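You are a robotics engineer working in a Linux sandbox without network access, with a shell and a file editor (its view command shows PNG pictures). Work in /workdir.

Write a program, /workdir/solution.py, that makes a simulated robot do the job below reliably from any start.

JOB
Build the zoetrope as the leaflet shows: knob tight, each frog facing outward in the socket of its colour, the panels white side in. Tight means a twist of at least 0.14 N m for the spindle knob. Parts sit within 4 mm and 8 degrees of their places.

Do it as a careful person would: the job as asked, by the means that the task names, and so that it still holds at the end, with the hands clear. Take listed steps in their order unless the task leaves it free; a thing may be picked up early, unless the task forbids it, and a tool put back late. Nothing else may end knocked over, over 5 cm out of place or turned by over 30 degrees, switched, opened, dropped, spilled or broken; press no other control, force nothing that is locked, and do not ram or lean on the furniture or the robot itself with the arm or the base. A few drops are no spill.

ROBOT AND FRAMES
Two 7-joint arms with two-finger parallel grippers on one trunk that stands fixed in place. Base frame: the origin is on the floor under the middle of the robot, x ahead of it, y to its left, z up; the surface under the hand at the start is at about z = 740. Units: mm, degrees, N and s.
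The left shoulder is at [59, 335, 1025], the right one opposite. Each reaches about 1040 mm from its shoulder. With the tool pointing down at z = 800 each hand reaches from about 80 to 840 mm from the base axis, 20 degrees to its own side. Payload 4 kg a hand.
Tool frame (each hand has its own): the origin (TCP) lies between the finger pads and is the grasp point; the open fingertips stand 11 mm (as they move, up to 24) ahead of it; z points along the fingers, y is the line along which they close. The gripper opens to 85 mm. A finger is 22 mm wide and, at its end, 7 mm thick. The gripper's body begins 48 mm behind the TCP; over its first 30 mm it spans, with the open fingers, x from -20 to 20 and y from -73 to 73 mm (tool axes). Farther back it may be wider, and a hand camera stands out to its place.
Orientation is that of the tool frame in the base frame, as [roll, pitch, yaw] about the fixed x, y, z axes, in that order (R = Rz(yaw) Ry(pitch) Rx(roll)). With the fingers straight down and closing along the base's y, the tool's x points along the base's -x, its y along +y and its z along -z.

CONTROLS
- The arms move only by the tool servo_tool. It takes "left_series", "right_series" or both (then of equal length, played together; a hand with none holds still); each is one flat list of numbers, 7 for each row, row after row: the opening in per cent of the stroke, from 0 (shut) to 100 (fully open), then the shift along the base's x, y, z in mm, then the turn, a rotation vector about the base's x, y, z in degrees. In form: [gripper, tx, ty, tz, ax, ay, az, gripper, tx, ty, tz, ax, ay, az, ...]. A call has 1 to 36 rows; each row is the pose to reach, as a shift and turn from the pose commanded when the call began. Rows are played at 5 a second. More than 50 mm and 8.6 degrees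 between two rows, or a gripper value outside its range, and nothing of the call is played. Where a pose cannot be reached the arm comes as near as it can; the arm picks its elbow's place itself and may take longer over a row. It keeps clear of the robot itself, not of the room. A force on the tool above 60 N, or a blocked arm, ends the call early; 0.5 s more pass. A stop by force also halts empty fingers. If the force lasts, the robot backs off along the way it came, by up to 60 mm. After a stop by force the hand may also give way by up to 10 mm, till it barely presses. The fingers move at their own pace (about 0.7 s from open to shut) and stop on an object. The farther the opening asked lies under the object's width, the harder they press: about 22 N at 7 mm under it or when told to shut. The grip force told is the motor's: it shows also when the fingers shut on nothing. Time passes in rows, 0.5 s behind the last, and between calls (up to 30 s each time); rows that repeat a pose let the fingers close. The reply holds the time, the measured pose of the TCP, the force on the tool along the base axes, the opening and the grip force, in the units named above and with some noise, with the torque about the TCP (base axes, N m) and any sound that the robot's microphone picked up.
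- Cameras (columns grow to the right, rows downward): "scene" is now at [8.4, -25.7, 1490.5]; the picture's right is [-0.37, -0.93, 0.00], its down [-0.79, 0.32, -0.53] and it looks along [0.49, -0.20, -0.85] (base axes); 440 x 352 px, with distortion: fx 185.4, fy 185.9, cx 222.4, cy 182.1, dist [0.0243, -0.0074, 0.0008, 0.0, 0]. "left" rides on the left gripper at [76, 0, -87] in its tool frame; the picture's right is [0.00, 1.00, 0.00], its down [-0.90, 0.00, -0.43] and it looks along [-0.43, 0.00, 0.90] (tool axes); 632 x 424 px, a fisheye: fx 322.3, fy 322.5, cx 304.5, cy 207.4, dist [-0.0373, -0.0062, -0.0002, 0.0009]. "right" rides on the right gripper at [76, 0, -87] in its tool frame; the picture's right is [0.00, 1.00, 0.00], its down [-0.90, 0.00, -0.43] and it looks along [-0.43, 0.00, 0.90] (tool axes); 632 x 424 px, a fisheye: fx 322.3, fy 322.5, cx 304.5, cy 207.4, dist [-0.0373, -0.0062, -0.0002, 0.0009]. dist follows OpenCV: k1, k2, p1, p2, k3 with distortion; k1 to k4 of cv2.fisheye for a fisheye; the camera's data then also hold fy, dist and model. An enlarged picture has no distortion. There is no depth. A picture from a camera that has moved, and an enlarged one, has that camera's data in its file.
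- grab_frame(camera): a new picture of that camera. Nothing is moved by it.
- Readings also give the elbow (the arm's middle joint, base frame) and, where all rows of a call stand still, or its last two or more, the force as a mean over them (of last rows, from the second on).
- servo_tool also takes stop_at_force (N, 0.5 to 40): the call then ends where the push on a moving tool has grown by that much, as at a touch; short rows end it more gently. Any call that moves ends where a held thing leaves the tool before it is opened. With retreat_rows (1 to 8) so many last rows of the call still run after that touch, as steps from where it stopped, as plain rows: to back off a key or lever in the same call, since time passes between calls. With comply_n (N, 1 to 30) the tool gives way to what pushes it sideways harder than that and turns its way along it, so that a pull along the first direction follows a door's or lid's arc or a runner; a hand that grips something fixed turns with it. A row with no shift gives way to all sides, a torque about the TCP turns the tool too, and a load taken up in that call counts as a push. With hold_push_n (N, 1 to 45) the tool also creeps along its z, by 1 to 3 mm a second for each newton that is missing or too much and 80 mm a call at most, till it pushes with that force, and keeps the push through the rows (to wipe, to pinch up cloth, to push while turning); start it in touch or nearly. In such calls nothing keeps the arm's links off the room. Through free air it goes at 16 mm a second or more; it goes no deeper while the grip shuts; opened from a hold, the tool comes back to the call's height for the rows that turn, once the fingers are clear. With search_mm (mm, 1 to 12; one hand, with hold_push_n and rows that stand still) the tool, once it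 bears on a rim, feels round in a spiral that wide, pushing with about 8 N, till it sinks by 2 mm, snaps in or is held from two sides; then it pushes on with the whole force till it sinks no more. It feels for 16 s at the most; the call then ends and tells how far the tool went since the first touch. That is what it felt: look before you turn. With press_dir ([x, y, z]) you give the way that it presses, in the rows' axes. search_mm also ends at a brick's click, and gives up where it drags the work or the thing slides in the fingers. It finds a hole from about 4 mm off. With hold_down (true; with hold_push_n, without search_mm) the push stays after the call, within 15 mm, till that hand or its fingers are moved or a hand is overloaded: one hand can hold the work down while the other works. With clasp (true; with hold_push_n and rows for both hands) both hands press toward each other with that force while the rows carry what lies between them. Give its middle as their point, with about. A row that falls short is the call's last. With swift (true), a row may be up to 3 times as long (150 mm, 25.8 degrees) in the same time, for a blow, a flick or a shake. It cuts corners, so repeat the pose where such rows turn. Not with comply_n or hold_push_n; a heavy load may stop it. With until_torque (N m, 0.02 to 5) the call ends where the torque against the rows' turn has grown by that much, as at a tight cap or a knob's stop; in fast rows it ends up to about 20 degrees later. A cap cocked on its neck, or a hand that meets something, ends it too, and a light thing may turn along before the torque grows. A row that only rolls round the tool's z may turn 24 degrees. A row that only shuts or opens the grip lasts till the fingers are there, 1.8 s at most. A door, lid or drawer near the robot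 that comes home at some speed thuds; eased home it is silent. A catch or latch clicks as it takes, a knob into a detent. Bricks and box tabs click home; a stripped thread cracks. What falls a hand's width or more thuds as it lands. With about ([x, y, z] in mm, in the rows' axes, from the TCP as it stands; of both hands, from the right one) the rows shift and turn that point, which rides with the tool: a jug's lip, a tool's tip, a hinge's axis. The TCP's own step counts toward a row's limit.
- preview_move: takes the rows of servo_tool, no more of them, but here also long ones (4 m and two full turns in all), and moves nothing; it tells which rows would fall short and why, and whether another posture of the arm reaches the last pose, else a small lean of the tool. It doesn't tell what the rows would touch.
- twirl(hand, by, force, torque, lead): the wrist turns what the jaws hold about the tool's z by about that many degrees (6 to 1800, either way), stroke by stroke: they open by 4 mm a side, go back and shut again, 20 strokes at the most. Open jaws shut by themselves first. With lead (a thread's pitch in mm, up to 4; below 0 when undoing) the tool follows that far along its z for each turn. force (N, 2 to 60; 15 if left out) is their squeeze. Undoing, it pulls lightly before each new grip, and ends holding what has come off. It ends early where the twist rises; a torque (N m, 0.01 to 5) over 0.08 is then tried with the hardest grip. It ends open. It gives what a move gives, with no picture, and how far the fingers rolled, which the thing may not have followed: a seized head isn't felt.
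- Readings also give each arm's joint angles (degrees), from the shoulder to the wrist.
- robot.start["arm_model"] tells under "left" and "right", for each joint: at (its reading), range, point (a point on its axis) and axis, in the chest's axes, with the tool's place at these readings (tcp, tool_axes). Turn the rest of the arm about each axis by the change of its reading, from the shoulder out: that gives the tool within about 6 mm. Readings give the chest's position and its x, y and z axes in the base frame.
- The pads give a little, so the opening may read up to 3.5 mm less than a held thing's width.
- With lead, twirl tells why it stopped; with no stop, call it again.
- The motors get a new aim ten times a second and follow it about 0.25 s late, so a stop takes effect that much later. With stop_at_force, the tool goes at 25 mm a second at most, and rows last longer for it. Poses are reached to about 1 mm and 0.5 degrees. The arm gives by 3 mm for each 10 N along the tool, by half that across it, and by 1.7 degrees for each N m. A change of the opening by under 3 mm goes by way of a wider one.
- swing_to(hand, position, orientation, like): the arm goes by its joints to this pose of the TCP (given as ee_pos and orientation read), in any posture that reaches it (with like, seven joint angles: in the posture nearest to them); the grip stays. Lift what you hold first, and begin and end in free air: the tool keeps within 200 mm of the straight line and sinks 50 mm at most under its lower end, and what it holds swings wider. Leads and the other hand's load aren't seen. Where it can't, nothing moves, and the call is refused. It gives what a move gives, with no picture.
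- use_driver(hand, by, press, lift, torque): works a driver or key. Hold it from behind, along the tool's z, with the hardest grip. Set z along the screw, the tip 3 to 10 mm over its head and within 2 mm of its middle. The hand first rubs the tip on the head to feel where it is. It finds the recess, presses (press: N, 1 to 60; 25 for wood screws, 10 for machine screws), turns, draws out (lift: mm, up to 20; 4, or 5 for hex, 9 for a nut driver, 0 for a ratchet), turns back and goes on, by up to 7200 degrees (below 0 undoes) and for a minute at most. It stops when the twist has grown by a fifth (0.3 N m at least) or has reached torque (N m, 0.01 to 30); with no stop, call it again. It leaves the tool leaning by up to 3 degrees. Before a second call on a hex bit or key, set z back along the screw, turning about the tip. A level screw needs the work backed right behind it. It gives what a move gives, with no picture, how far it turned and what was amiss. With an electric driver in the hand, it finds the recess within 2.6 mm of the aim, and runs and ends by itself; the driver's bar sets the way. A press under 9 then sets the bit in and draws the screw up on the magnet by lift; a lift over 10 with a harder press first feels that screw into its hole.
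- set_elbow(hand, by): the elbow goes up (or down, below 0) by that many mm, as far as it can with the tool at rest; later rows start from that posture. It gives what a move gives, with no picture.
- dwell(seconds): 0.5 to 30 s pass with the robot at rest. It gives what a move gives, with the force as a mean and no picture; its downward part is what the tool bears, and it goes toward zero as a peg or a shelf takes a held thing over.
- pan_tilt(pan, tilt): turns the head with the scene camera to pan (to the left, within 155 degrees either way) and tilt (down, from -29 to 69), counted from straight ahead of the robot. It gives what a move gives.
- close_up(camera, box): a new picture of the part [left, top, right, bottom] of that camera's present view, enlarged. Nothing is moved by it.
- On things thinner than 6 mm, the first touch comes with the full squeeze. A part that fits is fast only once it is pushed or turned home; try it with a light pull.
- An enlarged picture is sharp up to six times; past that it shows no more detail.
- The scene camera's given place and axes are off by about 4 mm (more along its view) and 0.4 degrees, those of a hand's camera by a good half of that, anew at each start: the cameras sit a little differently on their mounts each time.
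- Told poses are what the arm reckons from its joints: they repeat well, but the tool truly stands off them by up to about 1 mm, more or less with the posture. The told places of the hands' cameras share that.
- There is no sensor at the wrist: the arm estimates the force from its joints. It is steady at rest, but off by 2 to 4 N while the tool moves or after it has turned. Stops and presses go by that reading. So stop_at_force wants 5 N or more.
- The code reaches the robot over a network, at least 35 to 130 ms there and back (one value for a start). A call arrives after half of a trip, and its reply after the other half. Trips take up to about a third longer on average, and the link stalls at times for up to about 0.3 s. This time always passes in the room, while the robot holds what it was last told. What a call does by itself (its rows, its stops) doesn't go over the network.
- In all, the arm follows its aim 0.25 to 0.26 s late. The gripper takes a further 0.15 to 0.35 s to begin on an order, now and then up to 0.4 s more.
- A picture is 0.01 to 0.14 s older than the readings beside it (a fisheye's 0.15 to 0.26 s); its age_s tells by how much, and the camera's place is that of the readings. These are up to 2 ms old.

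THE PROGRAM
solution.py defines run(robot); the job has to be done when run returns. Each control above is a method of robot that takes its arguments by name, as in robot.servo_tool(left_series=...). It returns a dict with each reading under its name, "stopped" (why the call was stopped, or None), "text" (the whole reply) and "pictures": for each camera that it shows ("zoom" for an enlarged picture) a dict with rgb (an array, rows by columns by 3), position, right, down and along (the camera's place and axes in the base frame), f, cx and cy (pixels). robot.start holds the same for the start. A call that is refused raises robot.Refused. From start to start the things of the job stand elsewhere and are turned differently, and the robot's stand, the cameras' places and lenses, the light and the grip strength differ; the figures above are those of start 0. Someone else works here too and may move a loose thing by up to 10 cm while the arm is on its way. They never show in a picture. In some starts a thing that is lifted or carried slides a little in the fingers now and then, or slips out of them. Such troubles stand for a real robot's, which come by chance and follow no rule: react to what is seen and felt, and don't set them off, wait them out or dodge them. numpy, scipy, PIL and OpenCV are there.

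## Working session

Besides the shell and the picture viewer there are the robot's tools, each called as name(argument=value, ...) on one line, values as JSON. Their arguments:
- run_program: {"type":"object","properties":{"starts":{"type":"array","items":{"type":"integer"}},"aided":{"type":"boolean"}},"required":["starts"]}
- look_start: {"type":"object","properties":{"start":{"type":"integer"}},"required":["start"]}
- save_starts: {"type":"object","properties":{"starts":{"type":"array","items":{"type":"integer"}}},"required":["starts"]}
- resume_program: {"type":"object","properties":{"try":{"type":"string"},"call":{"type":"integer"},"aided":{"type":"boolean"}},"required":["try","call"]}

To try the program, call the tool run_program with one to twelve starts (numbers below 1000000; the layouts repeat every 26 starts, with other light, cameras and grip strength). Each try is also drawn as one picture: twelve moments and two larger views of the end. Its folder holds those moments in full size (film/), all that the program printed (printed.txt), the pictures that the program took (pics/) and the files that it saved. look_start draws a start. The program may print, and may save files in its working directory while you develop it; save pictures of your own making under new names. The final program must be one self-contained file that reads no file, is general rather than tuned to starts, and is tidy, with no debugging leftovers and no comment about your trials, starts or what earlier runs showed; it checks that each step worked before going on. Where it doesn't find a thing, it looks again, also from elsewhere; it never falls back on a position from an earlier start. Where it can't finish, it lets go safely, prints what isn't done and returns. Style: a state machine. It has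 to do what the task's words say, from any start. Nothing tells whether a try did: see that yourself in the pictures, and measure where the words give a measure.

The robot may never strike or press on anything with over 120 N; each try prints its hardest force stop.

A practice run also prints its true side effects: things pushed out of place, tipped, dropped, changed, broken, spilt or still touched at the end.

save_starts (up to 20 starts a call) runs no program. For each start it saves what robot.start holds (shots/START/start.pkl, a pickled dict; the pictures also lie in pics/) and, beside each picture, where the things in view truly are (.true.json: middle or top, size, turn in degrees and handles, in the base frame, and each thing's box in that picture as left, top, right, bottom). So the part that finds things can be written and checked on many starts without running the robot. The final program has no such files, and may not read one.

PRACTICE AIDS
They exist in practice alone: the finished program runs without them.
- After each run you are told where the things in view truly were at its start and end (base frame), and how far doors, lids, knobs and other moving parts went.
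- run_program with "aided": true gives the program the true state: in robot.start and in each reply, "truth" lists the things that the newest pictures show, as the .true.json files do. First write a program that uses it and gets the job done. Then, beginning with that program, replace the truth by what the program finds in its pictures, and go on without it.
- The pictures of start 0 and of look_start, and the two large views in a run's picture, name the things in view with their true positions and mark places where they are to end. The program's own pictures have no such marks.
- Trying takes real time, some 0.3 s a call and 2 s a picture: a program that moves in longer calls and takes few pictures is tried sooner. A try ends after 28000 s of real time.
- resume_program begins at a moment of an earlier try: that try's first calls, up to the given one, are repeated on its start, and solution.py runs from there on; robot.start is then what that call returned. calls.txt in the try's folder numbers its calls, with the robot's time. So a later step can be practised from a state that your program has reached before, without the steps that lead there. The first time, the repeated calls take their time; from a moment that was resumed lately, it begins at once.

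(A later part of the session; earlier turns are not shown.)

```bash
cd /workdir; cat tools/debug.py tools/drop.py tools/exp.sh tools/final.sh tools/replay.py; ls runs | tail -3; ls runs/$(ls runs | tail -1)
```

```text
# ---- development-only tracing, left out of the final build
import time as _time, pickle as _pickle, os as _os, traceback as _tb, builtins as _bi
np.set_printoptions(precision=1,suppress=True,linewidth=200)
_LOG=None;MISREADINGS=()
def _log(*a):
    if _LOG: _bi.print(*a,file=_LOG,flush=True)
    else: _bi.print(*a)
def print(*a): _log('!!',*a)
def _pp(p): return 'None' if p is None else '[%.1f %.1f %.1f] y%.1f t%.1f'%(*p.p,p.yaw,p.tilt)
class _Trace:
    def __init__(s,robot):
        s._r=robot;s.start=dict(robot.start);s.Refused=robot.Refused;s.n=0;s.t0=_time.time();s.rec=[];s.t=0
        if 'arm_model' not in s.start: s.start['arm_model']=_ARM
        s.start.setdefault('pictures',{});s.start.pop('truth',None)
        s.rec.append(('start',{},s.strip(s.start)))
    def strip(s,r): return {**r,'pictures':{c:{k:v for k,v in p.items() if k!='rgb'} for c,p in r.get('pictures',{}).items()}}
    def __getattr__(s,name):
        f=getattr(s._r,name)
        def g(**k):
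            s.n+=1
            try: r=f(**k)
            except s.Refused as e:
                s.rec.append((name,k,str(e)));_log(f"  #{s.n} {name} REFUSED {e}");raise
            x=s.strip(r)
            if name not in('close_up','grab_frame'): x.pop('truth',None)
            s.rec.append((name,k,x));r.pop('truth',None);s.t=r.get('time',s.t)
            if name in('close_up','grab_frame'): _log(f"  #{s.n} pic {k.get('camera')}");return r
            if name=='dwell': return r
            if name=='preview_move':
                if 'short' in r['text']: _log(f"  #{s.n} preview {r['text'][:200]}")
                return r
            h=k.get('hand') or ('left' if 'left_series' in k else 'right')
            ex={a:(b[:90] if isinstance(b,str) else b) for a,b in r.items() if not a.startswith(('left_','right_','chest','head','stopped in')) and 'joints allow' not in a and a not in('text','truth','pictures','time') and b is not None}
            op={a:b for a,b in k.items() if not a.endswith('series') and a not in('hand','position','like','orientation','press_dir')}
            _log(f"  #{s.n} t{r['time']} {name[:5]} {h[0]} {r[h+'_ee_pos']} {r[h+'_orientation']} F{r[h+'_contact_force']} T{r[h+'_torque'][2]} w{r[h+'_grip_width']} q{[int(v) for v in r[h+'_joint angles']]} {op or ''} {ex or ''}".replace(', ',','))
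            return r
        return g
def _spy(name):
    f=globals()[name]
    def g(*a,**k):
        r=f(*a,**k)
        if name=='refit':
            pose,fr=a[1:3];axes=fr.R;_log('    refit m%.2f d%s r%s'%(r.merit,((r.pose@pose.inv())(fr.p)-fr.p)@axes,turn_vector(r.pose.R@pose.R.T)@axes),'tip',(r.pose.p-pose.p)@axes)
        else: _log('    %s m%.2f %s'%(name,r.merit,_pp(r.pose)))
        return r
    globals()[name]=g
for _n in('refit','mount_error'): _spy(_n)
def _P(p): return None if p is None else (p.R.tolist(),p.p.tolist())
def _U(p): return None if p is None else Pose(*p)
def _snap(b):
    plain=lambda o:{k:(v.item() if isinstance(v,np.generic) else v) for k,v in vars(o).items() if isinstance(v,(int,float,bool,np.generic,type(None))) and k not in('pose','part','held')}
    return dict(things={t.name:(_P(t.pose),plain(t)) for t in b.scene.things},me=plain(b),part=b.part and b.part.name,arm=b.arm.side,held=_P(b.held),
      plans=[(float(p.cost),p.arm.side,(_P(p.grasp.tool),)+tuple(float(v) for v in p.grasp[1:]),p.station,float(p.spin),p.way.name) for p in b.plans[:12]],
      cams={c.name:_P(c.error) for c in [b.rig.head]+[a.camera for a in b.arms]},open={a.side:float(a.opening) for a in b.arms},
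      casts={c.name:c.cast.tolist() for c in [b.rig.head]+[a.camera for a in b.arms]},racked={p.name:_P(p.rack_pose) for p in b.scene.panels})
def _restore(b,s):
    for t in b.scene.things:
        p,d=s['things'][t.name];t.pose=_U(p);vars(t).update(d)
        if t.name==s['part']: b.part=t
    vars(b).update(s['me']);b.arm=b.rig.arms[s['arm']];b.held=_U(s['held'])
    b.plans=[Plan(c,b.rig.arms[a],Grasp(_U(g[0]),*(g[1:]+(4.5,)*(len(g)==4)+(0.,))[:5]),Way[d] if isinstance(d,str) else Way.DIRECT,st,sp) for c,a,g,st,sp,d in s['plans']]
    for c in [b.rig.head]+[a.camera for a in b.arms]: c.error=_U(s['cams'][c.name])
    for a in b.arms: a.opening=s['open'][a.side]
    for c in [b.rig.head]+[a.camera for a in b.arms]: c.cast=np.array(s.get('casts',{}).get(c.name,(1.11,1,.87)))
    for p,sl in zip(b.scene.panels,Rack.SLOTS): p.rack_pose=b.scene.rack.pose and b.scene.rack.pose@sl
class _Builder(Builder):
    snaps=[];events=[];stop=None
    def step(b,state):
        tr=b.rig.robot;b.snaps.append((state.name,tr.n,_snap(b)))
        _log(f"== {len(b.snaps)-1} {state.name} {b.part.name if b.part else ''} {b.arm.side} t{tr.t} w{_time.time()-tr.t0:.0f}",_pp(b.part.pose)+' m%.2f'%b.part.merit if b.part else '',
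             'c%.1f st%s spin%s'%(b.plans[0].cost,b.plans[0].station,b.plans[0].spin) if b.plans and state.name in('PICK','SPIN','INSERT') else '')
        if b.stop and b.stop(state): return State.DONE
        try: n=super().step(state)
        except Exception: _log(_tb.format_exc());b.events.append('CRASH '+state.name);return State.DONE
        if n is State.RECOVER: b.events.append(state.name[:4].lower()+':'+(b.part.name.replace(' frog','').replace('anel ','') if b.part else ''))
        if tr.t>_TMAX: b.events.append('TIMEOUT');return State.DONE
        return n
    def look_at_platter(b,arm):
        o=b.scene.platter.pose;super().look_at_platter(arm);n=b.scene.platter.pose;_log('    platter',_pp(n),'d',n.p-o.p,'%.1f'%wrap(n.yaw-o.yaw))
    def measure_foot(b,arm):
        r=super().measure_foot(arm);_log('    foot',_pp(b.scene.foot.pose));return r
    def twist(b,arm):
        r=super().twist(arm);_log('    twist %.2f grip %s'%(r,max(x[2].get(arm.side+'_finger_force',0) for x in b.rig.robot.rec[-30:] if isinstance(x[2],dict))));return r
_TMAX=2400;_RESUME=None;_STOP=None
def run(robot):
    global _LOG
    _LOG=open('trace.txt','w');tr=_Trace(robot);b=_Builder(tr)
    if _STOP: b.stop=lambda st:_STOP(b,st)
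    try:
        if _RESUME:
            _restore(b,_RESUME[2]);st=State[_RESUME[0]]
            while st is not State.DONE: st=b.step(st)
        else: b.run()
    finally: _pickle.dump(dict(rec=tr.rec,snaps=b.snaps,events=b.events),open('rec.pkl','wb'))
    _bi.print(sum(p.fitted for p in b.scene.parts),'fitted',' '.join(b.events)[:300])
_ARM={'left': {'at': [-7.93, 28.61, -38.62, 84.0, 18.15, 73.77, 147.64], 'range': [[-175.0, 175.0], [-126.0, 126.0], [-175.0, 175.0], [2.0, 145.0], [-175.0, 175.0], [-117.0, 117.0], [-175.0, 175.0]], 'point': [[60.0, 330.0, -128.4], [59.3, 335.3, 0.0], [158.2, 355.5, 184.7], [255.2, 364.0, 371.3], [421.4, 251.5, 314.8], [507.2, 196.9, 285.1], [507.0, 196.9, 117.6]], 'axis': [[0.0, 0.0, -1.0], [-0.138, 0.9904, 0.0], [0.4743, 0.0661, 0.8779], [0.4349, 0.8494, -0.2989], [0.8108, -0.5138, -0.2804], [0.5353, 0.8447, 0.0001], [-0.0007, 0.0006, -1.0]], 'slides': [False, False, False, False, False, False, False], 'tcp': [506.9, 197.0, -24.4], 'tool_axes': [[-1.0, 0.0, 0.0007], [0.0, 1.0, 0.0006], [-0.0007, 0.0006, -1.0]]}, 'right': {'at': [-25.84, 32.58, -65.46, 83.33, 29.63, 82.77, 140.15], 'range': [[-175.0, 175.0], [-126.0, 126.0], [-175.0, 175.0], [2.0, 145.0], [-175.0, 175.0], [-117.0, 117.0], [-175.0, 175.0]], 'point': [[60.0, -330.0, -128.4], [57.7, -334.8, 0.0], [156.9, -390.0, 177.3], [255.6, -434.8, 357.7], [411.3, -298.1, 334.9], [492.1, -230.7, 321.7], [492.2, -230.5, 154.2]], 'axis': [[0.0, 0.0, 1.0], [0.4358, 0.9, 0.0], [-0.4847, 0.2347, -0.8426], [-0.5088, 0.7079, 0.4899], [-0.7629, -0.6344, 0.1243], [-0.6395, 0.7688, -0.0009], [-0.0018, -0.0004, 1.0]], 'slides': [False, False, False, False, False, False, False], 'tcp': [492.5, -230.5, 12.2], 'tool_axes': [[-1.0, 0.0017, -0.0018], [0.0017, 1.0, 0.0004], [0.0018, 0.0004, -1.0]]}}
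_TMAX=3000
_follow0=Arm.follow;_step0=_Builder.step;_D={}
def _step(b,state):
    if not _D:
        rng=np.random.default_rng(int(abs(b.rig.robot.start['left_ee_pos'][0]*10+b.rig.robot.start['right_ee_pos'][1]*1000)))
        _D.update(rng=rng,b=b,todo=_WHAT(rng))
        _log('drops',_D['todo'])
    _D['state']=state
    return _step0(b,state)
_Builder.step=_step
def _follow(a,rows,again=True):
    b=_D.get('b')
    if b and _D['state'] is State.CARRY and b.load(a) and b.part.name in _D['todo'] and len(rows)>9:
        _D['todo'].remove(b.part.name);k=int(_D['rng'].integers(1,len(rows)));o=a.opening
        _follow0(a,rows[:k]);a.opening=a.width+6;a.play((rows[k:]+rows[-1:]*4)[:3]);a.grip(o)
        _log('!! test drop',b.part.name,_pp(a.pose));raise Setback('dropped')
    return _follow0(a,rows,again)
Arm.follow=_follow
def _WHAT(rng): return [['platter','knob','none','none'][rng.integers(4)]]+[COLOURS[i]+' frog' for i in rng.permutation(8)[:1]]+['panel %d'%(i+1) for i in rng.permutation(8)[:2]]
#!/bin/bash
# builds solution.py from src + tracing + the experiment on stdin
cd /workdir; (for f in src/*.py; do cat $f; echo; echo; done; cat tools/debug.py; cat) > solution.py; python3 -m py_compile solution.py
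#!/bin/bash
cd /workdir; python3 - <<'P'
import glob
open('solution.py','w').write('\n\n\n'.join(open(f).read().strip('\n') for f in sorted(glob.glob('src/*.py')))+'\n')
P
python3 -m py_compile solution.py; wc -l solution.py
"""replay.py RUN START SNAP : reruns one state offline on the recorded replies"""
from lib import *
import lib
exec(compile(open('/workdir/tools/debug.py').read(),'debug','exec'),lib.__dict__)
from lib import *
from lib import _restore,_snap,_pp,_Builder
Arm.follow_real=Arm.follow
def _follow(a,rows,again=True):
    r=a.rig.robot
    while r.n+1<len(r.rec) and r.rec[r.n+1][0] in("servo_tool","preview_move") and "stop_at_force" not in r.rec[r.n+1][1]:
        r.n+=1
        if r.rec[r.n][0]=="servo_tool": a.rig.reading.update(r.rec[r.n][2])
Arm.follow=_follow;Arm.can_follow=lambda *a:True
def _grip(a,o): a.opening=min(o,STROKE);_follow(a,[])
Arm.grip=_grip
class End(Exception): pass
class Rep:
    class Refused(Exception): pass
    def __init__(s,run,start):
        s.key=(run,start);s.dir='/workdir/runs/%03d_start%d'%(run,start);D=pickle.load(open(s.dir+'/rec.pkl','rb'));s.rec,s.snaps,s.events=D['rec'],D['snaps'],D['events'];s.n=0;s.start=s.full(0);s.t=0;s.t0=0;s.views=[]
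    def full(s,n):
        r=dict(s.rec[n][2]);r['pictures']={c:{**p,'rgb':np.array(Image.open('%s/pics/%03d_%s.png'%(s.dir,s.picno(n),c)).convert('RGB'))} for c,p in r['pictures'].items() if n==0 or s.rec[n][0] in('close_up','grab_frame')};return r
    def picno(s,n):
        if n==0: return 0
        if not hasattr(s,'map'):
            s.map={}
            for c in('zoom','left','right','scene'):
                fs=sorted(int(os.path.basename(f).split('_')[0]) for f in glob.glob(s.dir+'/pics/*_%s.png'%c));fs=[f for f in fs if f]
                s.map.update(zip([i for i,x in enumerate(s.rec) if i and isinstance(x[2],dict) and c in x[2]['pictures']],fs))
        return s.map[n]
    def __getattr__(s,name):
        if name.startswith('_') or name=='map': raise AttributeError
        def g(**k):
            if name=='swing_to' and s.rec[s.n+1][0]!=name: return {}
            if name=='preview_move' and (s.n+1>=len(s.rec) or s.rec[s.n+1][0]!=name): return dict(text='ok')
            while s.n+1<len(s.rec) and s.rec[s.n+1][0]!=name and s.rec[s.n+1][0]=='preview_move': s.n+=1
            if s.n+1>=len(s.rec) or s.rec[s.n+1][0]!=name: raise End(name)
            s.n+=1
            if isinstance(s.rec[s.n][2],str): raise s.Refused(s.rec[s.n][2])
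            return s.full(s.n)
        return g
    def at(s,k):
        s.n=0;b=Builder(s);name,n,sn=s.snaps[k];_restore(b,sn);s.n=n
        if 'casts' not in sn:
            for a in b.arms: a.camera.cast=pickle.load(open('/tmp/cast.pkl','rb')).get(s.key+(a.side,),a.camera.cast)
        for x in s.rec[1:n+1]:
            if x[0] not in('close_up','grab_frame','preview_move') and isinstance(x[2],dict): b.rig.reading.update(x[2])
        h=[i for i in range(1,n+1) if s.rec[i][0]=='grab_frame' and s.rec[i][1]['camera']=='scene']
        if h: b.rig.head.lens=View(s.full(h[-1])['pictures']['scene'])
        s.views=[]
        for c in [b.rig.head]+[a.camera for a in b.arms]:
            def z(p,c=c): v=Camera.zoom(c,p);s.views.append(v);return v
            c.zoom=z
        return b,State[name]
    def step(s,k):
        b,st=s.at(k)
        try: r=b.step(st)
        except End as e: r='end at '+str(e)
        return b,r
def overlay(v,things,r=.8):
    im=v.rgb.copy()
    if v.blind is not None: im[cv2.morphologyEx(v.blind,cv2.MORPH_GRADIENT,np.ones((2,2),np.uint8))>0]=(255,0,255)
    for t in things:
        if t.pose:
            e=t.pose(t.edges(t.pose,v)[:,0]);draw(v,e[v.shows(v.project(e))],im,r=r)
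    return im
from builtins import print
if __name__=='__main__':
    R=Rep(int(sys.argv[1]),int(sys.argv[2]));ims=[];lb=[]
    for k in sys.argv[3:]:
        b,r=R.step(int(k));print(k,R.snaps[int(k)][0],'->',r,_pp(b.part.pose) if b.part else '')
        for v in R.views[-6:]: ims.append(overlay(v,[b.part,b.scene.platter] if b.part else b.scene.things));lb.append(k+' '+R.snaps[int(k)][0])
    if ims: sheet('a',ims,3,.8,lb)
026_start111
026_start112
026_start113
calls.txt
film
film.png
pics
printed.txt
rec.pkl
solution.py
trace.txt
```

```bash
cd /workdir; tools/final.sh; awk 'length>120' solution.py | head; grep -n "_log\|pickle\|truth" solution.py | head
```

```text
2785 solution.py
```

run_program(starts=[114,115,116,117,118,119,120,121,122,123,124,125])

```text
start 114: the program ran to its end; ended at 1288 s after 692 calls; force stops 0; side effects: none; picture: runs/027_start114/film.png
truly, at the start (base frame, mm): zoetrope foot middle [441.0, -246.0, 781.0], turned 88.0 degrees; zoetrope platter middle [483.0, -642.0, 771.0], turned 63.0 degrees; hopping frog middle [562.0, -76.0, 761.0], turned -113.0 degrees; drum panel middle [322.0, 160.0, 801.0], turned -90.0 degrees; hopping frog middle [340.0, 248.0, 767.0], turned -58.0 degrees; drum panel middle [360.0, 160.0, 801.0], turned -90.0 degrees; hopping frog middle [504.0, 237.0, 773.0], turned -77.0 degrees; drum panel middle [398.0, 160.0, 801.0], turned -90.0 degrees; hopping frog middle [436.0, -109.0, 777.0], turned -139.0 degrees; drum panel middle [436.0, 160.0, 801.0], turned -90.0 degrees; hopping frog middle [309.0, -202.0, 779.0], turned -179.0 degrees; drum panel middle [474.0, 160.0, 801.0], turned -90.0 degrees; hopping frog middle [329.0, -25.0, 787.0], turned 151.0 degrees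; drum panel middle [512.0, 160.0, 801.0], turned -90.0 degrees; hopping frog middle [358.0, 47.0, 781.0], turned 7.0 degrees; drum panel middle [550.0, 160.0, 801.0], turned -90.0 degrees
truly, at the end (base frame, mm): zoetrope foot middle [441.0, -246.0, 781.0], turned 88.0 degrees; zoetrope platter middle [441.0, -246.0, 792.0], turned 62.0 degrees; hopping frog middle [499.0, -277.0, 799.0], turned 62.0 degrees; drum panel middle [347.0, -197.0, 828.0], turned -118.0 degrees; hopping frog middle [504.0, -226.0, 805.0], turned 108.0 degrees; drum panel middle [409.0, -145.0, 828.0], turned -163.0 degrees; hopping frog middle [472.0, -187.0, 811.0], turned 152.0 degrees; drum panel middle [490.0, -152.0, 828.0], turned 152.0 degrees; hopping frog middle [421.0, -183.0, 815.0], turned -163.0 degrees; drum panel middle [542.0, -214.0, 828.0], turned 107.0 degrees; hopping frog middle [382.0, -216.0, 817.0], turned -118.0 degrees; drum panel middle [535.0, -295.0, 828.0], turned 62.0 degrees; hopping frog middle [379.0, -266.0, 814.0], turned -73.0 degrees; drum panel middle [340.0, -278.0, 828.0], turned -73.0 degrees; hopping frog middle [411.0, -304.0, 808.0], turned -28.0 degrees; drum panel middle [392.0, -340.0, 828.0], turned -28.0 degrees
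locate: the green frog is not where it was
The zoetrope is built.

start 115: the program ran to its end; ended at 1316 s after 685 calls; force stops 0; side effects: none; picture: runs/027_start115/film.png
truly, at the start (base frame, mm): zoetrope foot middle [500.0, -222.0, 781.0], turned -176.0 degrees; zoetrope platter middle [516.0, -572.0, 771.0], turned -160.0 degrees; hopping frog middle [649.0, -113.0, 761.0], turned 91.0 degrees; drum panel middle [372.0, 210.0, 801.0], turned -90.0 degrees; hopping frog middle [603.0, 86.0, 778.0], turned 127.0 degrees; drum panel middle [410.0, 210.0, 801.0], turned -90.0 degrees; hopping frog middle [323.0, 41.0, 773.0], turned -53.0 degrees; drum panel middle [448.0, 210.0, 801.0], turned -90.0 degrees; hopping frog middle [539.0, -31.0, 777.0], turned -35.0 degrees; drum panel middle [486.0, 210.0, 801.0], turned -90.0 degrees; hopping frog middle [684.0, 241.0, 779.0], turned -118.0 degrees; drum panel middle [524.0, 210.0, 801.0], turned -90.0 degrees; hopping frog middle [358.0, -28.0, 776.0], turned 16.0 degrees; drum panel middle [562.0, 210.0, 801.0], turned -90.0 degrees; hopping frog middle [369.0, -241.0, 770.0], turned 69.0 degrees; drum panel middle [600.0, 210.0, 801.0], turned -90.0 degrees
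truly, at the end (base frame, mm): zoetrope foot middle [500.0, -222.0, 781.0], turned -176.0 degrees; zoetrope platter middle [500.0, -222.0, 792.0], turned 88.0 degrees; hopping frog middle [566.0, -224.0, 799.0], turned 89.0 degrees; drum panel middle [577.0, -149.0, 828.0], turned 133.0 degrees; hopping frog middle [548.0, -176.0, 805.0], turned 134.0 degrees; drum panel middle [606.0, -225.0, 828.0], turned 88.0 degrees; hopping frog middle [502.0, -155.0, 811.0], turned 178.0 degrees; drum panel middle [423.0, -294.0, 828.0], turned -47.0 degrees; hopping frog middle [454.0, -174.0, 815.0], turned -137.0 degrees; drum panel middle [573.0, -299.0, 828.0], turned 43.0 degrees; hopping frog middle [434.0, -220.0, 817.0], turned -92.0 degrees; drum panel middle [497.0, -328.0, 828.0], turned -2.0 degrees; hopping frog middle [452.0, -267.0, 814.0], turned -47.0 degrees; drum panel middle [394.0, -219.0, 828.0], turned -92.0 degrees; hopping frog middle [498.0, -287.0, 808.0], turned -1.0 degrees; drum panel middle [427.0, -145.0, 828.0], turned -137.0 degrees
locate: the purple frog is not where it was
The zoetrope is built.

start 116: the program ran to its end; ended at 1293 s after 700 calls; force stops 0; side effects: none; picture: runs/027_start116/film.png
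truly, at the start (base frame, mm): zoetrope foot middle [585.0, -85.0, 781.0], turned -106.0 degrees; zoetrope platter middle [532.0, -429.0, 771.0], turned 59.0 degrees; hopping frog middle [735.0, 364.0, 761.0], turned 32.0 degrees; drum panel middle [422.0, 310.0, 801.0], turned -90.0 degrees; hopping frog middle [449.0, 403.0, 767.0], turned 60.0 degrees; drum panel middle [460.0, 310.0, 801.0], turned -90.0 degrees; hopping frog middle [431.0, 50.0, 773.0], turned -96.0 degrees; drum panel middle [498.0, 310.0, 801.0], turned -90.0 degrees; hopping frog middle [731.0, 273.0, 777.0], turned -116.0 degrees; drum panel middle [536.0, 310.0, 801.0], turned -90.0 degrees; hopping frog middle [546.0, 80.0, 779.0], turned -174.0 degrees; drum panel middle [574.0, 310.0, 801.0], turned -90.0 degrees; hopping frog middle [560.0, 407.0, 776.0], turned 125.0 degrees; drum panel middle [612.0, 310.0, 801.0], turned -90.0 degrees; hopping frog middle [726.0, 183.0, 770.0], turned 99.0 degrees; drum panel middle [650.0, 310.0, 801.0], turned -90.0 degrees
truly, at the end (base frame, mm): zoetrope foot middle [585.0, -85.0, 781.0], turned -106.0 degrees; zoetrope platter middle [585.0, -85.0, 792.0], turned -52.0 degrees; hopping frog middle [533.0, -126.0, 799.0], turned -52.0 degrees; drum panel middle [573.0, -190.0, 828.0], turned -7.0 degrees; hopping frog middle [577.0, -151.0, 805.0], turned -7.0 degrees; drum panel middle [502.0, -150.0, 828.0], turned -51.0 degrees; hopping frog middle [627.0, -137.0, 811.0], turned 38.0 degrees; drum panel middle [651.0, -168.0, 828.0], turned 39.0 degrees; hopping frog middle [651.0, -92.0, 815.0], turned 83.0 degrees; drum panel middle [480.0, -72.0, 828.0], turned -96.0 degrees; hopping frog middle [637.0, -44.0, 817.0], turned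 128.0 degrees; drum panel middle [668.0, -19.0, 828.0], turned 129.0 degrees; hopping frog middle [592.0, -20.0, 814.0], turned 173.0 degrees; drum panel middle [597.0, 21.0, 828.0], turned 174.0 degrees; hopping frog middle [545.0, -34.0, 808.0], turned -141.0 degrees; drum panel middle [519.0, -2.0, 828.0], turned -141.0 degrees
locate: the teal frog is not where it was
The zoetrope is built.

start 117: the program ran to its end; ended at 1322 s after 727 calls; force stops 0; side effects: none; picture: runs/027_start117/film.png
truly, at the start (base frame, mm): zoetrope foot middle [562.0, -22.0, 781.0], turned -85.0 degrees; zoetrope platter middle [583.0, -345.0, 771.0], turned -90.0 degrees; hopping frog middle [461.0, 160.0, 772.0], turned -179.0 degrees; drum panel middle [422.0, 360.0, 801.0], turned -90.0 degrees; hopping frog middle [722.0, 403.0, 767.0], turned -178.0 degrees; drum panel middle [460.0, 360.0, 801.0], turned -90.0 degrees; hopping frog middle [682.0, -152.0, 773.0], turned 79.0 degrees; drum panel middle [498.0, 360.0, 801.0], turned -90.0 degrees; hopping frog middle [372.0, 424.0, 777.0], turned 107.0 degrees; drum panel middle [536.0, 360.0, 801.0], turned -90.0 degrees; hopping frog middle [430.0, -20.0, 779.0], turned 118.0 degrees; drum panel middle [574.0, 360.0, 801.0], turned -90.0 degrees; hopping frog middle [607.0, 115.0, 776.0], turned -147.0 degrees; drum panel middle [612.0, 360.0, 801.0], turned -90.0 degrees; hopping frog middle [394.0, 81.0, 770.0], turned -106.0 degrees; drum panel middle [650.0, 360.0, 801.0], turned -90.0 degrees
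truly, at the end (base frame, mm): zoetrope foot middle [562.0, -22.0, 781.0], turned -86.0 degrees; zoetrope platter middle [562.0, -22.0, 792.0], turned -177.0 degrees; hopping frog middle [559.0, 44.0, 799.0], turned -177.0 degrees; drum panel middle [491.0, -101.0, 828.0], turned -42.0 degrees; hopping frog middle [513.0, 23.0, 805.0], turned -132.0 degrees; drum panel middle [567.0, -128.0, 828.0], turned 3.0 degrees; hopping frog middle [496.0, -25.0, 811.0], turned -88.0 degrees; drum panel middle [456.0, -27.0, 828.0], turned -87.0 degrees; hopping frog middle [518.0, -71.0, 815.0], turned -42.0 degrees; drum panel middle [668.0, -17.0, 828.0], turned 93.0 degrees; hopping frog middle [565.0, -88.0, 817.0], turned 3.0 degrees; drum panel middle [641.0, -93.0, 828.0], turned 48.0 degrees; hopping frog middle [610.0, -66.0, 814.0], turned 47.0 degrees; drum panel middle [632.0, 55.0, 828.0], turned 138.0 degrees; hopping frog middle [627.0, -19.0, 808.0], turned 93.0 degrees; drum panel middle [484.0, 49.0, 828.0], turned -132.0 degrees
locate: the blue frog is not where it was
locate: the blue frog is not where it was
The zoetrope is built.

start 118: the program ran to its end; ended at 1222 s after 657 calls; force stops 0; side effects: none; picture: runs/027_start118/film.png
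truly, at the start (base frame, mm): zoetrope foot middle [544.0, -105.0, 781.0], turned -163.0 degrees; zoetrope platter middle [458.0, -462.0, 771.0], turned 162.0 degrees; hopping frog middle [723.0, 265.0, 761.0], turned -79.0 degrees; drum panel middle [378.0, 322.0, 801.0], turned -91.0 degrees; hopping frog middle [321.0, -25.0, 767.0], turned -37.0 degrees; drum panel middle [416.0, 322.0, 801.0], turned -91.0 degrees; hopping frog middle [726.0, 323.0, 773.0], turned -104.0 degrees; drum panel middle [454.0, 321.0, 801.0], turned -91.0 degrees; hopping frog middle [338.0, 297.0, 777.0], turned -99.0 degrees; drum panel middle [492.0, 321.0, 801.0], turned -91.0 degrees; hopping frog middle [472.0, 241.0, 790.0], turned 123.0 degrees; drum panel middle [530.0, 320.0, 801.0], turned -91.0 degrees; hopping frog middle [636.0, 142.0, 787.0], turned -28.0 degrees; drum panel middle [568.0, 320.0, 801.0], turned -91.0 degrees; hopping frog middle [382.0, -215.0, 770.0], turned 99.0 degrees; drum panel middle [606.0, 319.0, 801.0], turned -91.0 degrees
truly, at the end (base frame, mm): zoetrope foot middle [544.0, -105.0, 781.0], turned -163.0 degrees; zoetrope platter middle [544.0, -105.0, 792.0], turned 31.0 degrees; hopping frog middle [579.0, -161.0, 799.0], turned 32.0 degrees; drum panel middle [441.0, -80.0, 828.0], turned -104.0 degrees; hopping frog middle [609.0, -121.0, 805.0], turned 76.0 degrees; drum panel middle [453.0, -161.0, 828.0], turned -59.0 degrees; hopping frog middle [601.0, -70.0, 811.0], turned 121.0 degrees; drum panel middle [489.0, -14.0, 828.0], turned -148.0 degrees; hopping frog middle [560.0, -40.0, 815.0], turned 166.0 degrees; drum panel middle [520.0, -208.0, 828.0], turned -14.0 degrees; hopping frog middle [510.0, -49.0, 817.0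], turned -150.0 degrees; drum panel middle [600.0, -195.0, 828.0], turned 32.0 degrees; hopping frog middle [481.0, -90.0, 814.0], turned -104.0 degrees; drum panel middle [569.0, -2.0, 828.0], turned 166.0 degrees; hopping frog middle [489.0, -139.0, 808.0], turned -59.0 degrees; drum panel middle [636.0, -49.0, 828.0], turned 121.0 degrees
The zoetrope is built.

start 119: the program ran to its end; ended at 404 s after 284 calls; force stops 0; side effects: zoe knob on the floor; picture: runs/027_start119/film.png
truly, at the start (base frame, mm): zoetrope foot middle [591.0, -201.0, 781.0], turned -54.0 degrees; zoetrope platter middle [534.0, -654.0, 771.0], turned -99.0 degrees; hopping frog middle [774.0, 84.0, 761.0], turned -147.0 degrees; drum panel middle [422.0, 160.0, 801.0], turned -90.0 degrees; hopping frog middle [717.0, 56.0, 767.0], turned -135.0 degrees; drum panel middle [460.0, 160.0, 801.0], turned -90.0 degrees; hopping frog middle [509.0, 88.0, 784.0], turned 124.0 degrees; drum panel middle [498.0, 160.0, 801.0], turned -90.0 degrees; hopping frog middle [428.0, -176.0, 777.0], turned -64.0 degrees; drum panel middle [536.0, 160.0, 801.0], turned -90.0 degrees; hopping frog middle [405.0, -308.0, 779.0], turned 32.0 degrees; drum panel middle [574.0, 160.0, 801.0], turned -90.0 degrees; hopping frog middle [487.0, 256.0, 776.0], turned -168.0 degrees; drum panel middle [612.0, 160.0, 801.0], turned -90.0 degrees; hopping frog middle [392.0, -54.0, 770.0], turned 144.0 degrees; drum panel middle [650.0, 160.0, 801.0], turned -90.0 degrees
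truly, at the end (base frame, mm): zoetrope foot middle [591.0, -201.0, 781.0], turned -54.0 degrees; zoetrope platter middle [591.0, -201.0, 792.0], turned -99.0 degrees; hopping frog middle [774.0, 84.0, 761.0], turned -147.0 degrees; drum panel middle [422.0, 160.0, 801.0], turned -90.0 degrees; hopping frog middle [717.0, 56.0, 767.0], turned -135.0 degrees; drum panel middle [460.0, 160.0, 801.0], turned -90.0 degrees; hopping frog middle [509.0, 88.0, 784.0], turned 124.0 degrees; drum panel middle [498.0, 160.0, 801.0], turned -90.0 degrees; hopping frog middle [428.0, -176.0, 777.0], turned -64.0 degrees; drum panel middle [536.0, 160.0, 801.0], turned -90.0 degrees; hopping frog middle [405.0, -308.0, 779.0], turned 32.0 degrees; drum panel middle [574.0, 160.0, 801.0], turned -90.0 degrees; hopping frog middle [487.0, 256.0, 776.0], turned -168.0 degrees; drum panel middle [612.0, 160.0, 801.0], turned -90.0 degrees; hopping frog middle [392.0, -54.0, 770.0], turned 144.0 degrees; drum panel middle [650.0, 160.0, 801.0], turned -90.0 degrees
carry: the right arm stopped in row 7 (right hand): the held thing left the tool; the commanded pose is now the measured one
pick: the fingers shut to 14 mm, which is not the knob
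locate: the knob is not where it was
search: the knob is nowhere to be seen
search: the knob is nowhere to be seen
search: the knob is nowhere to be seen
Not done: knob, red frog, orange frog, yellow frog, green frog, teal frog, blue frog, purple frog, pink frog, panel 1, panel 2, panel 3, panel 4, panel 5, panel 6, panel 7, panel 8.

start 120: the program ran to its end; ended at 1294 s after 669 calls; force stops 0; side effects: none; picture: runs/027_start120/film.png
truly, at the start (base frame, mm): zoetrope foot middle [331.0, -235.0, 781.0], turned -165.0 degrees; zoetrope platter middle [356.0, -657.0, 771.0], turned -68.0 degrees; hopping frog middle [461.0, 256.0, 761.0], turned 75.0 degrees; drum panel middle [272.0, 160.0, 801.0], turned -90.0 degrees; hopping frog middle [312.0, -81.0, 767.0], turned 161.0 degrees; drum panel middle [310.0, 160.0, 801.0], turned -90.0 degrees; hopping frog middle [580.0, 208.0, 773.0], turned 32.0 degrees; drum panel middle [348.0, 160.0, 801.0], turned -90.0 degrees; hopping frog middle [256.0, 40.0, 788.0], turned -15.0 degrees; drum panel middle [386.0, 160.0, 801.0], turned -90.0 degrees; hopping frog middle [579.0, 75.0, 779.0], turned 128.0 degrees; drum panel middle [424.0, 160.0, 801.0], turned -90.0 degrees; hopping frog middle [494.0, 38.0, 787.0], turned 61.0 degrees; drum panel middle [462.0, 160.0, 801.0], turned -90.0 degrees; hopping frog middle [511.0, -122.0, 770.0], turned 157.0 degrees; drum panel middle [500.0, 160.0, 801.0], turned -90.0 degrees
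truly, at the end (base frame, mm): zoetrope foot middle [331.0, -235.0, 781.0], turned -165.0 degrees; zoetrope platter middle [331.0, -235.0, 792.0], turned -137.0 degrees; hopping frog middle [286.0, -187.0, 799.0], turned -137.0 degrees; drum panel middle [254.0, -308.0, 828.0], turned -47.0 degrees; hopping frog middle [264.0, -233.0, 805.0], turned -92.0 degrees; drum panel middle [335.0, -129.0, 828.0], turned 178.0 degrees; hopping frog middle [282.0, -281.0, 811.0], turned -47.0 degrees; drum panel middle [409.0, -163.0, 828.0], turned 133.0 degrees; hopping frog middle [329.0, -302.0, 815.0], turned -2.0 degrees; drum panel middle [437.0, -239.0, 828.0], turned 88.0 degrees; hopping frog middle [376.0, -283.0, 817.0], turned 43.0 degrees; drum panel middle [404.0, -313.0, 828.0], turned 43.0 degrees; hopping frog middle [396.0, -237.0, 814.0], turned 88.0 degrees; drum panel middle [328.0, -341.0, 828.0], turned -2.0 degrees; hopping frog middle [378.0, -191.0, 808.0], turned 133.0 degrees; drum panel middle [259.0, -158.0, 828.0], turned -137.0 degrees
The zoetrope is built.

start 121: the program ran to its end; ended at 1231 s after 652 calls; force stops 0; side effects: none; picture: runs/027_start121/film.png
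truly, at the start (base frame, mm): zoetrope foot middle [367.0, -98.0, 781.0], turned -178.0 degrees; zoetrope platter middle [434.0, -348.0, 771.0], turned 176.0 degrees; hopping frog middle [626.0, 186.0, 761.0], turned -40.0 degrees; drum panel middle [322.0, 310.0, 801.0], turned -90.0 degrees; hopping frog middle [465.0, 181.0, 778.0], turned 176.0 degrees; drum panel middle [360.0, 310.0, 801.0], turned -90.0 degrees; hopping frog middle [319.0, 217.0, 784.0], turned 42.0 degrees; drum panel middle [398.0, 310.0, 801.0], turned -90.0 degrees; hopping frog middle [532.0, 73.0, 777.0], turned -78.0 degrees; drum panel middle [436.0, 310.0, 801.0], turned -90.0 degrees; hopping frog middle [274.0, 122.0, 779.0], turned 120.0 degrees; drum panel middle [474.0, 310.0, 801.0], turned -90.0 degrees; hopping frog middle [654.0, 339.0, 776.0], turned 111.0 degrees; drum panel middle [512.0, 310.0, 801.0], turned -90.0 degrees; hopping frog middle [448.0, 56.0, 770.0], turned 51.0 degrees; drum panel middle [550.0, 310.0, 801.0], turned -90.0 degrees
truly, at the end (base frame, mm): zoetrope foot middle [367.0, -98.0, 781.0], turned -178.0 degrees; zoetrope platter middle [367.0, -98.0, 792.0], turned 177.0 degrees; hopping frog middle [370.0, -32.0, 799.0], turned 177.0 degrees; drum panel middle [287.0, -170.0, 828.0], turned -48.0 degrees; hopping frog middle [323.0, -48.0, 805.0], turned -138.0 degrees; drum panel middle [261.0, -92.0, 828.0], turned -93.0 degrees; hopping frog middle [301.0, -95.0, 811.0], turned -93.0 degrees; drum panel middle [446.0, -27.0, 828.0], turned 132.0 degrees; hopping frog middle [318.0, -142.0, 815.0], turned -48.0 degrees; drum panel middle [473.0, -104.0, 828.0], turned 87.0 degrees; hopping frog middle [364.0, -164.0, 817.0], turned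 -2.0 degrees; drum panel middle [438.0, -177.0, 828.0], turned 42.0 degrees; hopping frog middle [411.0, -146.0, 814.0], turned 42.0 degrees; drum panel middle [362.0, -204.0, 828.0], turned -3.0 degrees; hopping frog middle [432.0, -101.0, 808.0], turned 87.0 degrees; drum panel middle [296.0, -19.0, 828.0], turned -138.0 degrees
locate: the blue frog is not where it was
The zoetrope is built.

start 122: the program ran to its end; ended at 1415 s after 717 calls; force stops 0; side effects: none; picture: runs/027_start122/film.png
truly, at the start (base frame, mm): zoetrope foot middle [500.0, -118.0, 781.0], turned -13.0 degrees; zoetrope platter middle [432.0, -441.0, 771.0], turned -155.0 degrees; hopping frog middle [328.0, -4.0, 761.0], turned -26.0 degrees; drum panel middle [370.0, 317.0, 801.0], turned -90.0 degrees; hopping frog middle [613.0, 26.0, 767.0], turned 74.0 degrees; drum panel middle [408.0, 317.0, 801.0], turned -90.0 degrees; hopping frog middle [671.0, 184.0, 773.0], turned -65.0 degrees; drum panel middle [446.0, 317.0, 801.0], turned -90.0 degrees; hopping frog middle [338.0, 116.0, 777.0], turned 54.0 degrees; drum panel middle [484.0, 317.0, 801.0], turned -90.0 degrees; hopping frog middle [349.0, 392.0, 779.0], turned 142.0 degrees; drum panel middle [522.0, 317.0, 801.0], turned -90.0 degrees; hopping frog middle [549.0, -7.0, 761.0], turned 73.0 degrees; drum panel middle [560.0, 317.0, 801.0], turned -90.0 degrees; hopping frog middle [646.0, -65.0, 770.0], turned -56.0 degrees; drum panel middle [598.0, 317.0, 801.0], turned -90.0 degrees
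truly, at the end (base frame, mm): zoetrope foot middle [500.0, -118.0, 781.0], turned -13.0 degrees; zoetrope platter middle [500.0, -118.0, 792.0], turned -87.0 degrees; hopping frog middle [434.0, -122.0, 799.0], turned -87.0 degrees; drum panel middle [506.0, -223.0, 828.0], turned 3.0 degrees; hopping frog middle [455.0, -168.0, 805.0], turned -42.0 degrees; drum panel middle [579.0, -189.0, 828.0], turned 48.0 degrees; hopping frog middle [504.0, -185.0, 811.0], turned 3.0 degrees; drum panel middle [606.0, -112.0, 828.0], turned 93.0 degrees; hopping frog middle [549.0, -162.0, 815.0], turned 48.0 degrees; drum panel middle [420.0, -48.0, 828.0], turned -132.0 degrees; hopping frog middle [566.0, -115.0, 817.0], turned 93.0 degrees; drum panel middle [394.0, -124.0, 828.0], turned -87.0 degrees; hopping frog middle [543.0, -70.0, 814.0], turned 138.0 degrees; drum panel middle [570.0, -39.0, 828.0], turned 138.0 degrees; hopping frog middle [496.0, -53.0, 808.0], turned -177.0 degrees; drum panel middle [429.0, -197.0, 828.0], turned -42.0 degrees
locate: the teal frog is not where it was
The zoetrope is built.

start 123: the program ran to its end; ended at 1632 s after 888 calls; force stops 0; side effects: none; picture: runs/027_start123/film.png
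truly, at the start (base frame, mm): zoetrope foot middle [470.0, -88.0, 781.0], turned 180.0 degrees; zoetrope platter middle [461.0, -513.0, 771.0], turned -92.0 degrees; hopping frog middle [358.0, 57.0, 761.0], turned -93.0 degrees; drum panel middle [305.0, 325.0, 801.0], turned -88.0 degrees; hopping frog middle [290.0, 224.0, 778.0], turned 17.0 degrees; drum panel middle [343.0, 326.0, 801.0], turned -88.0 degrees; hopping frog middle [467.0, 402.0, 773.0], turned -84.0 degrees; drum panel middle [381.0, 327.0, 801.0], turned -88.0 degrees; hopping frog middle [454.0, 54.0, 777.0], turned -114.0 degrees; drum panel middle [419.0, 329.0, 801.0], turned -88.0 degrees; hopping frog middle [298.0, -155.0, 779.0], turned -75.0 degrees; drum panel middle [457.0, 330.0, 801.0], turned -88.0 degrees; hopping frog middle [503.0, 114.0, 787.0], turned -31.0 degrees; drum panel middle [495.0, 332.0, 801.0], turned -88.0 degrees; hopping frog middle [302.0, 47.0, 770.0], turned 167.0 degrees; drum panel middle [533.0, 333.0, 801.0], turned -88.0 degrees
truly, at the end (base frame, mm): zoetrope foot middle [470.0, -88.0, 781.0], turned 180.0 degrees; zoetrope platter middle [470.0, -88.0, 792.0], turned -83.0 degrees; hopping frog middle [405.0, -96.0, 799.0], turned -83.0 degrees; drum panel middle [575.0, -75.0, 828.0], turned 97.0 degrees; hopping frog middle [429.0, -140.0, 805.0], turned -38.0 degrees; drum panel middle [483.0, -193.0, 828.0], turned 7.0 degrees; hopping frog middle [478.0, -154.0, 811.0], turned 7.0 degrees; drum panel middle [553.0, -153.0, 828.0], turned 52.0 degrees; hopping frog middle [522.0, -129.0, 815.0], turned 52.0 degrees; drum panel middle [535.0, -4.0, 828.0], turned 142.0 degrees; hopping frog middle [535.0, -80.0, 817.0], turned 97.0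 degrees; drum panel middle [365.0, -101.0, 828.0], turned -83.0 degrees; hopping frog middle [510.0, -36.0, 814.0], turned 142.0 degrees; drum panel middle [405.0, -172.0, 828.0], turned -38.0 degrees; hopping frog middle [462.0, -23.0, 808.0], turned -173.0 degrees; drum panel middle [456.0, 17.0, 828.0], turned -173.0 degrees
carry: the left arm stopped in row 18 (left hand): the held thing left the tool; the commanded pose is now the measured one
carry: the pink frog is no longer in the hand
carry: the left arm stopped in row 9 (left hand): the held thing left the tool; the commanded pose is now the measured one
locate: the teal frog is not where it was
carry: the left arm stopped in row 19 (left hand): the held thing left the tool; the commanded pose is now the measured one
pick: the panel 3 is not where it was
offer: the panel 3 was not made out in the hand
set_aside: the left arm finds no way
The zoetrope is built.

start 124: the program ran to its end; ended at 2540 s after 1172 calls; force stops 0; side effects: none; picture: runs/027_start124/film.png
truly, at the start (base frame, mm): zoetrope foot middle [428.0, -110.0, 781.0], turned -113.0 degrees; zoetrope platter middle [375.0, -506.0, 771.0], turned -162.0 degrees; hopping frog middle [211.0, 313.0, 761.0], turned -15.0 degrees; drum panel middle [251.0, 297.0, 801.0], turned -89.0 degrees; hopping frog middle [221.0, -62.0, 767.0], turned -74.0 degrees; drum panel middle [289.0, 298.0, 801.0], turned -89.0 degrees; hopping frog middle [386.0, 94.0, 784.0], turned -128.0 degrees; drum panel middle [327.0, 298.0, 801.0], turned -89.0 degrees; hopping frog middle [258.0, 3.0, 777.0], turned 146.0 degrees; drum panel middle [365.0, 299.0, 801.0], turned -89.0 degrees; hopping frog middle [601.0, 299.0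, 779.0], turned 27.0 degrees; drum panel middle [403.0, 299.0, 801.0], turned -89.0 degrees; hopping frog middle [436.0, 176.0, 787.0], turned -14.0 degrees; drum panel middle [441.0, 300.0, 801.0], turned -89.0 degrees; hopping frog middle [249.0, 177.0, 781.0], turned 71.0 degrees; drum panel middle [479.0, 300.0, 801.0], turned -89.0 degrees
truly, at the end (base frame, mm): zoetrope foot middle [428.0, -110.0, 781.0], turned -114.0 degrees; zoetrope platter middle [428.0, -110.0, 792.0], turned -81.0 degrees; hopping frog middle [363.0, -121.0, 799.0], turned -81.0 degrees; drum panel middle [254.0, 297.0, 809.0], turned -88.0 degrees; hopping frog middle [389.0, -164.0, 805.0], turned -36.0 degrees; drum panel middle [514.0, -172.0, 828.0], turned 54.0 degrees; hopping frog middle [439.0, -176.0, 811.0], turned 9.0 degrees; drum panel middle [366.0, -196.0, 828.0], turned -36.0 degrees; hopping frog middle [482.0, -149.0, 815.0], turned 54.0 degrees; drum panel middle [323.0, -128.0, 828.0], turned -81.0 degrees; hopping frog middle [493.0, -99.0, 817.0], turned 99.0 degrees; drum panel middle [532.0, -93.0, 828.0], turned 99.0 degrees; hopping frog middle [466.0, -57.0, 814.0], turned 145.0 degrees; drum panel middle [490.0, -24.0, 828.0], turned 144.0 degrees; hopping frog middle [417.0, -46.0, 808.0], turned -171.0 degrees; drum panel middle [411.0, -5.0, 828.0], turned -171.0 degrees
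carry: the left arm stopped in row 8 (left hand): the held thing left the tool; the commanded pose is now the measured one
carry: the yellow frog is no longer in the hand
carry: the right arm stopped in row 8 (right hand): the held thing left the tool; the commanded pose is now the measured one
locate: the panel 1 is not where it was
locate: the panel 1 is not where it was
locate: the panel 1 is not where it was
locate: the panel 1 is not where it was
locate: the panel 1 is not where it was
locate: the panel 1 is not where it was
locate: the panel 1 is not where it was
locate: the panel 1 is not where it was
locate: the panel 1 is not where it was
locate: the panel 1 is not where it was
locate: the panel 1 is not where it was
Not done: panel 1.

start 125: the program ran to its end; ended at 1215 s after 647 calls; force stops 0; side effects: none; picture: runs/027_start125/film.png
truly, at the start (base frame, mm): zoetrope foot middle [445.0, -146.0, 781.0], turned 163.0 degrees; zoetrope platter middle [373.0, -499.0, 771.0], turned -157.0 degrees; hopping frog middle [225.0, 53.0, 761.0], turned 54.0 degrees; drum panel middle [272.0, 260.0, 801.0], turned -90.0 degrees; hopping frog middle [520.0, 5.0, 767.0], turned 101.0 degrees; drum panel middle [310.0, 260.0, 801.0], turned -90.0 degrees; hopping frog middle [618.0, 292.0, 773.0], turned -17.0 degrees; drum panel middle [348.0, 260.0, 801.0], turned -90.0 degrees; hopping frog middle [259.0, 177.0, 788.0], turned -104.0 degrees; drum panel middle [386.0, 260.0, 801.0], turned -90.0 degrees; hopping frog middle [294.0, -177.0, 779.0], turned -38.0 degrees; drum panel middle [424.0, 260.0, 801.0], turned -90.0 degrees; hopping frog middle [287.0, 13.0, 776.0], turned -117.0 degrees; drum panel middle [462.0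, 260.0, 801.0], turned -90.0 degrees; hopping frog middle [433.0, 12.0, 770.0], turned 131.0 degrees; drum panel middle [500.0, 260.0, 801.0], turned -90.0 degrees
truly, at the end (base frame, mm): zoetrope foot middle [445.0, -146.0, 781.0], turned 163.0 degrees; zoetrope platter middle [445.0, -146.0, 792.0], turned -85.0 degrees; hopping frog middle [379.0, -152.0, 799.0], turned -85.0 degrees; drum panel middle [526.0, -214.0, 828.0], turned 50.0 degrees; hopping frog middle [402.0, -197.0, 805.0], turned -40.0 degrees; drum panel middle [377.0, -227.0, 828.0], turned -40.0 degrees; hopping frog middle [451.0, -213.0, 811.0], turned 5.0 degrees; drum panel middle [339.0, -156.0, 828.0], turned -85.0 degrees; hopping frog middle [496.0, -189.0, 815.0], turned 50.0 degrees; drum panel middle [455.0, -252.0, 828.0], turned 5.0 degrees; hopping frog middle [511.0, -140.0, 817.0], turned 94.0 degrees; drum panel middle [550.0, -137.0, 828.0], turned 95.0 degrees; hopping frog middle [487.0, -96.0, 814.0], turned 140.0 degrees; drum panel middle [513.0, -65.0, 828.0], turned 140.0 degrees; hopping frog middle [439.0, -81.0, 808.0], turned -175.0 degrees; drum panel middle [364.0, -78.0, 828.0], turned -130.0 degrees
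locate: the purple frog is not where it was
The zoetrope is built.
```

```bash
cd /workdir; cp -r src backup/src_027; ls runs/027_start119/pics | grep png | tr '\n' ' '; echo; sed -n 1,400p runs/027_start119/calls.txt | cut -c1-150 | sed -n 60,150p
```

```text
000_left.png 000_right.png 000_scene.png 001_left.png 005_left.png 006_left.png 007_right.png 011_right.png 012_right.png 014_scene.png 015_zoom.png 016_zoom.png 017_zoom.png 018_zoom.png 019_zoom.png 020_zoom.png 021_zoom.png 022_zoom.png 023_zoom.png 027_zoom.png 030_zoom.png 035_zoom.png 038_zoom.png 043_zoom.png 046_zoom.png 050_zoom.png 052_zoom.png 057_zoom.png 065_zoom.png 069_zoom.png 072_zoom.png 080_zoom.png 084_zoom.png 086_zoom.png 091_zoom.png 102_zoom.png 103_zoom.png 104_zoom.png 105_zoom.png 106_zoom.png 107_zoom.png 108_zoom.png 109_zoom.png 114_zoom.png 116_zoom.png 119_zoom.png 121_zoom.png 126_zoom.png 135_zoom.png 137_zoom.png 141_zoom.png 142_zoom.png 143_zoom.png 144_zoom.png 145_zoom.png 146_zoom.png 147_zoom.png 148_zoom.png 152_zoom.png 154_zoom.png 157_zoom.png 159_zoom.png 162_zoom.png 164_zoom.png 169_zoom.png 171_zoom.png 175_zoom.png 178_zoom.png 181_zoom.png 183_zoom.png 188_zoom.png 190_zoom.png 194_zoom.png 196_zoom.png 200_zoom.png 201_zoom.png 202_zoom.png 203_zoom.png 204_zoom.png 205_zoom.png 206_zoom.png 207_zoom.png 210_zoom.png 212_zoom.png 215_zoom.png 217_zoom.png 221_zoom.png 223_zoom.png 227_zoom.png 229_zoom.png 234_zoom.png 236_zoom.png 239_zoom.png 241_zoom.png 246_zoom.png 248_zoom.png 252_zoom.png 254_zoom.png 257_zoom.png 258_zoom.png 259_zoom.png 260_zoom.png 261_zoom.png 262_zoom.png 263_zoom.png 264_zoom.png 268_zoom.png 270_zoom.png 273_zoom.png 275_zoom.png 278_zoom.png 280_zoom.png 285_zoom.png 287_zoom.png 291_zoom.png 293_zoom.png 296_zoom.png 298_zoom.png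 303_zoom.png 305_zoom.png 309_zoom.png 311_zoom.png 315_zoom.png 318_zoom.png 
60 117.3 s servo_tool
61 118.3 s servo_tool
62 124.4 s servo_tool
63 126.0 s servo_tool
64 128.5 s servo_tool
65 128.6 s close_up
66 129.3 s preview_move
67 131.3 s servo_tool
68 131.3 s close_up
69 132.7 s servo_tool
70 132.8 s close_up
71 136.2 s preview_move
72 138.1 s servo_tool
73 139.7 s servo_tool
74 139.7 s close_up
75 141.2 s servo_tool
76 143.4 s servo_tool
77 144.6 s servo_tool
78 146.3 s servo_tool
79 147.9 s servo_tool
80 148.1 s preview_move
81 150.0 s servo_tool
82 151.8 s servo_tool
83 155.2 s servo_tool
84 155.2 s close_up
85 155.3 s close_up
86 155.4 s close_up
87 155.4 s close_up
88 155.5 s close_up
89 155.6 s close_up
90 155.7 s close_up
91 155.8 s close_up
92 162.7 s preview_move
93 166.2 s servo_tool
94 166.3 s close_up
95 167.7 s servo_tool
96 167.7 s close_up
97 171.3 s preview_move
98 172.8 s servo_tool
99 172.9 s close_up
100 174.3 s servo_tool
101 174.3 s close_up
102 178.8 s preview_move
103 180.9 s servo_tool
104 182.7 s servo_tool
105 182.7 s close_up
106 184.9 s servo_tool
107 187.1 s servo_tool
108 188.2 s servo_tool
109 190.0 s servo_tool
110 191.8 s servo_tool
111 193.0 s preview_move
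112 195.2 s servo_tool
113 195.2 s close_up
114 196.6 s servo_tool
115 196.7 s close_up
116 200.7 s servo_tool
117 204.3 s servo_tool
118 204.4 s close_up
119 204.4 s close_up
120 204.5 s close_up
121 204.6 s close_up
122 204.6 s close_up
123 204.7 s close_up
124 204.8 s close_up
125 204.8 s close_up
126 210.6 s preview_move
127 214.0 s servo_tool
128 214.1 s close_up
129 215.5 s servo_tool
130 215.5 s close_up
131 215.8 s preview_move
132 217.1 s servo_tool
133 217.2 s close_up
134 218.6 s servo_tool
135 218.7 s close_up
136 218.9 s preview_move
137 220.7 s servo_tool
138 220.7 s close_up
139 222.1 s servo_tool
140 222.2 s close_up
141 226.5 s servo_tool
142 226.7 s preview_move
143 230.1 s servo_tool
144 230.2 s close_up
145 231.6 s servo_tool
146 231.7 s close_up
147 235.7 s servo_tool
148 235.9 s preview_move
149 238.3 s servo_tool
150 238.3 s close_up
```

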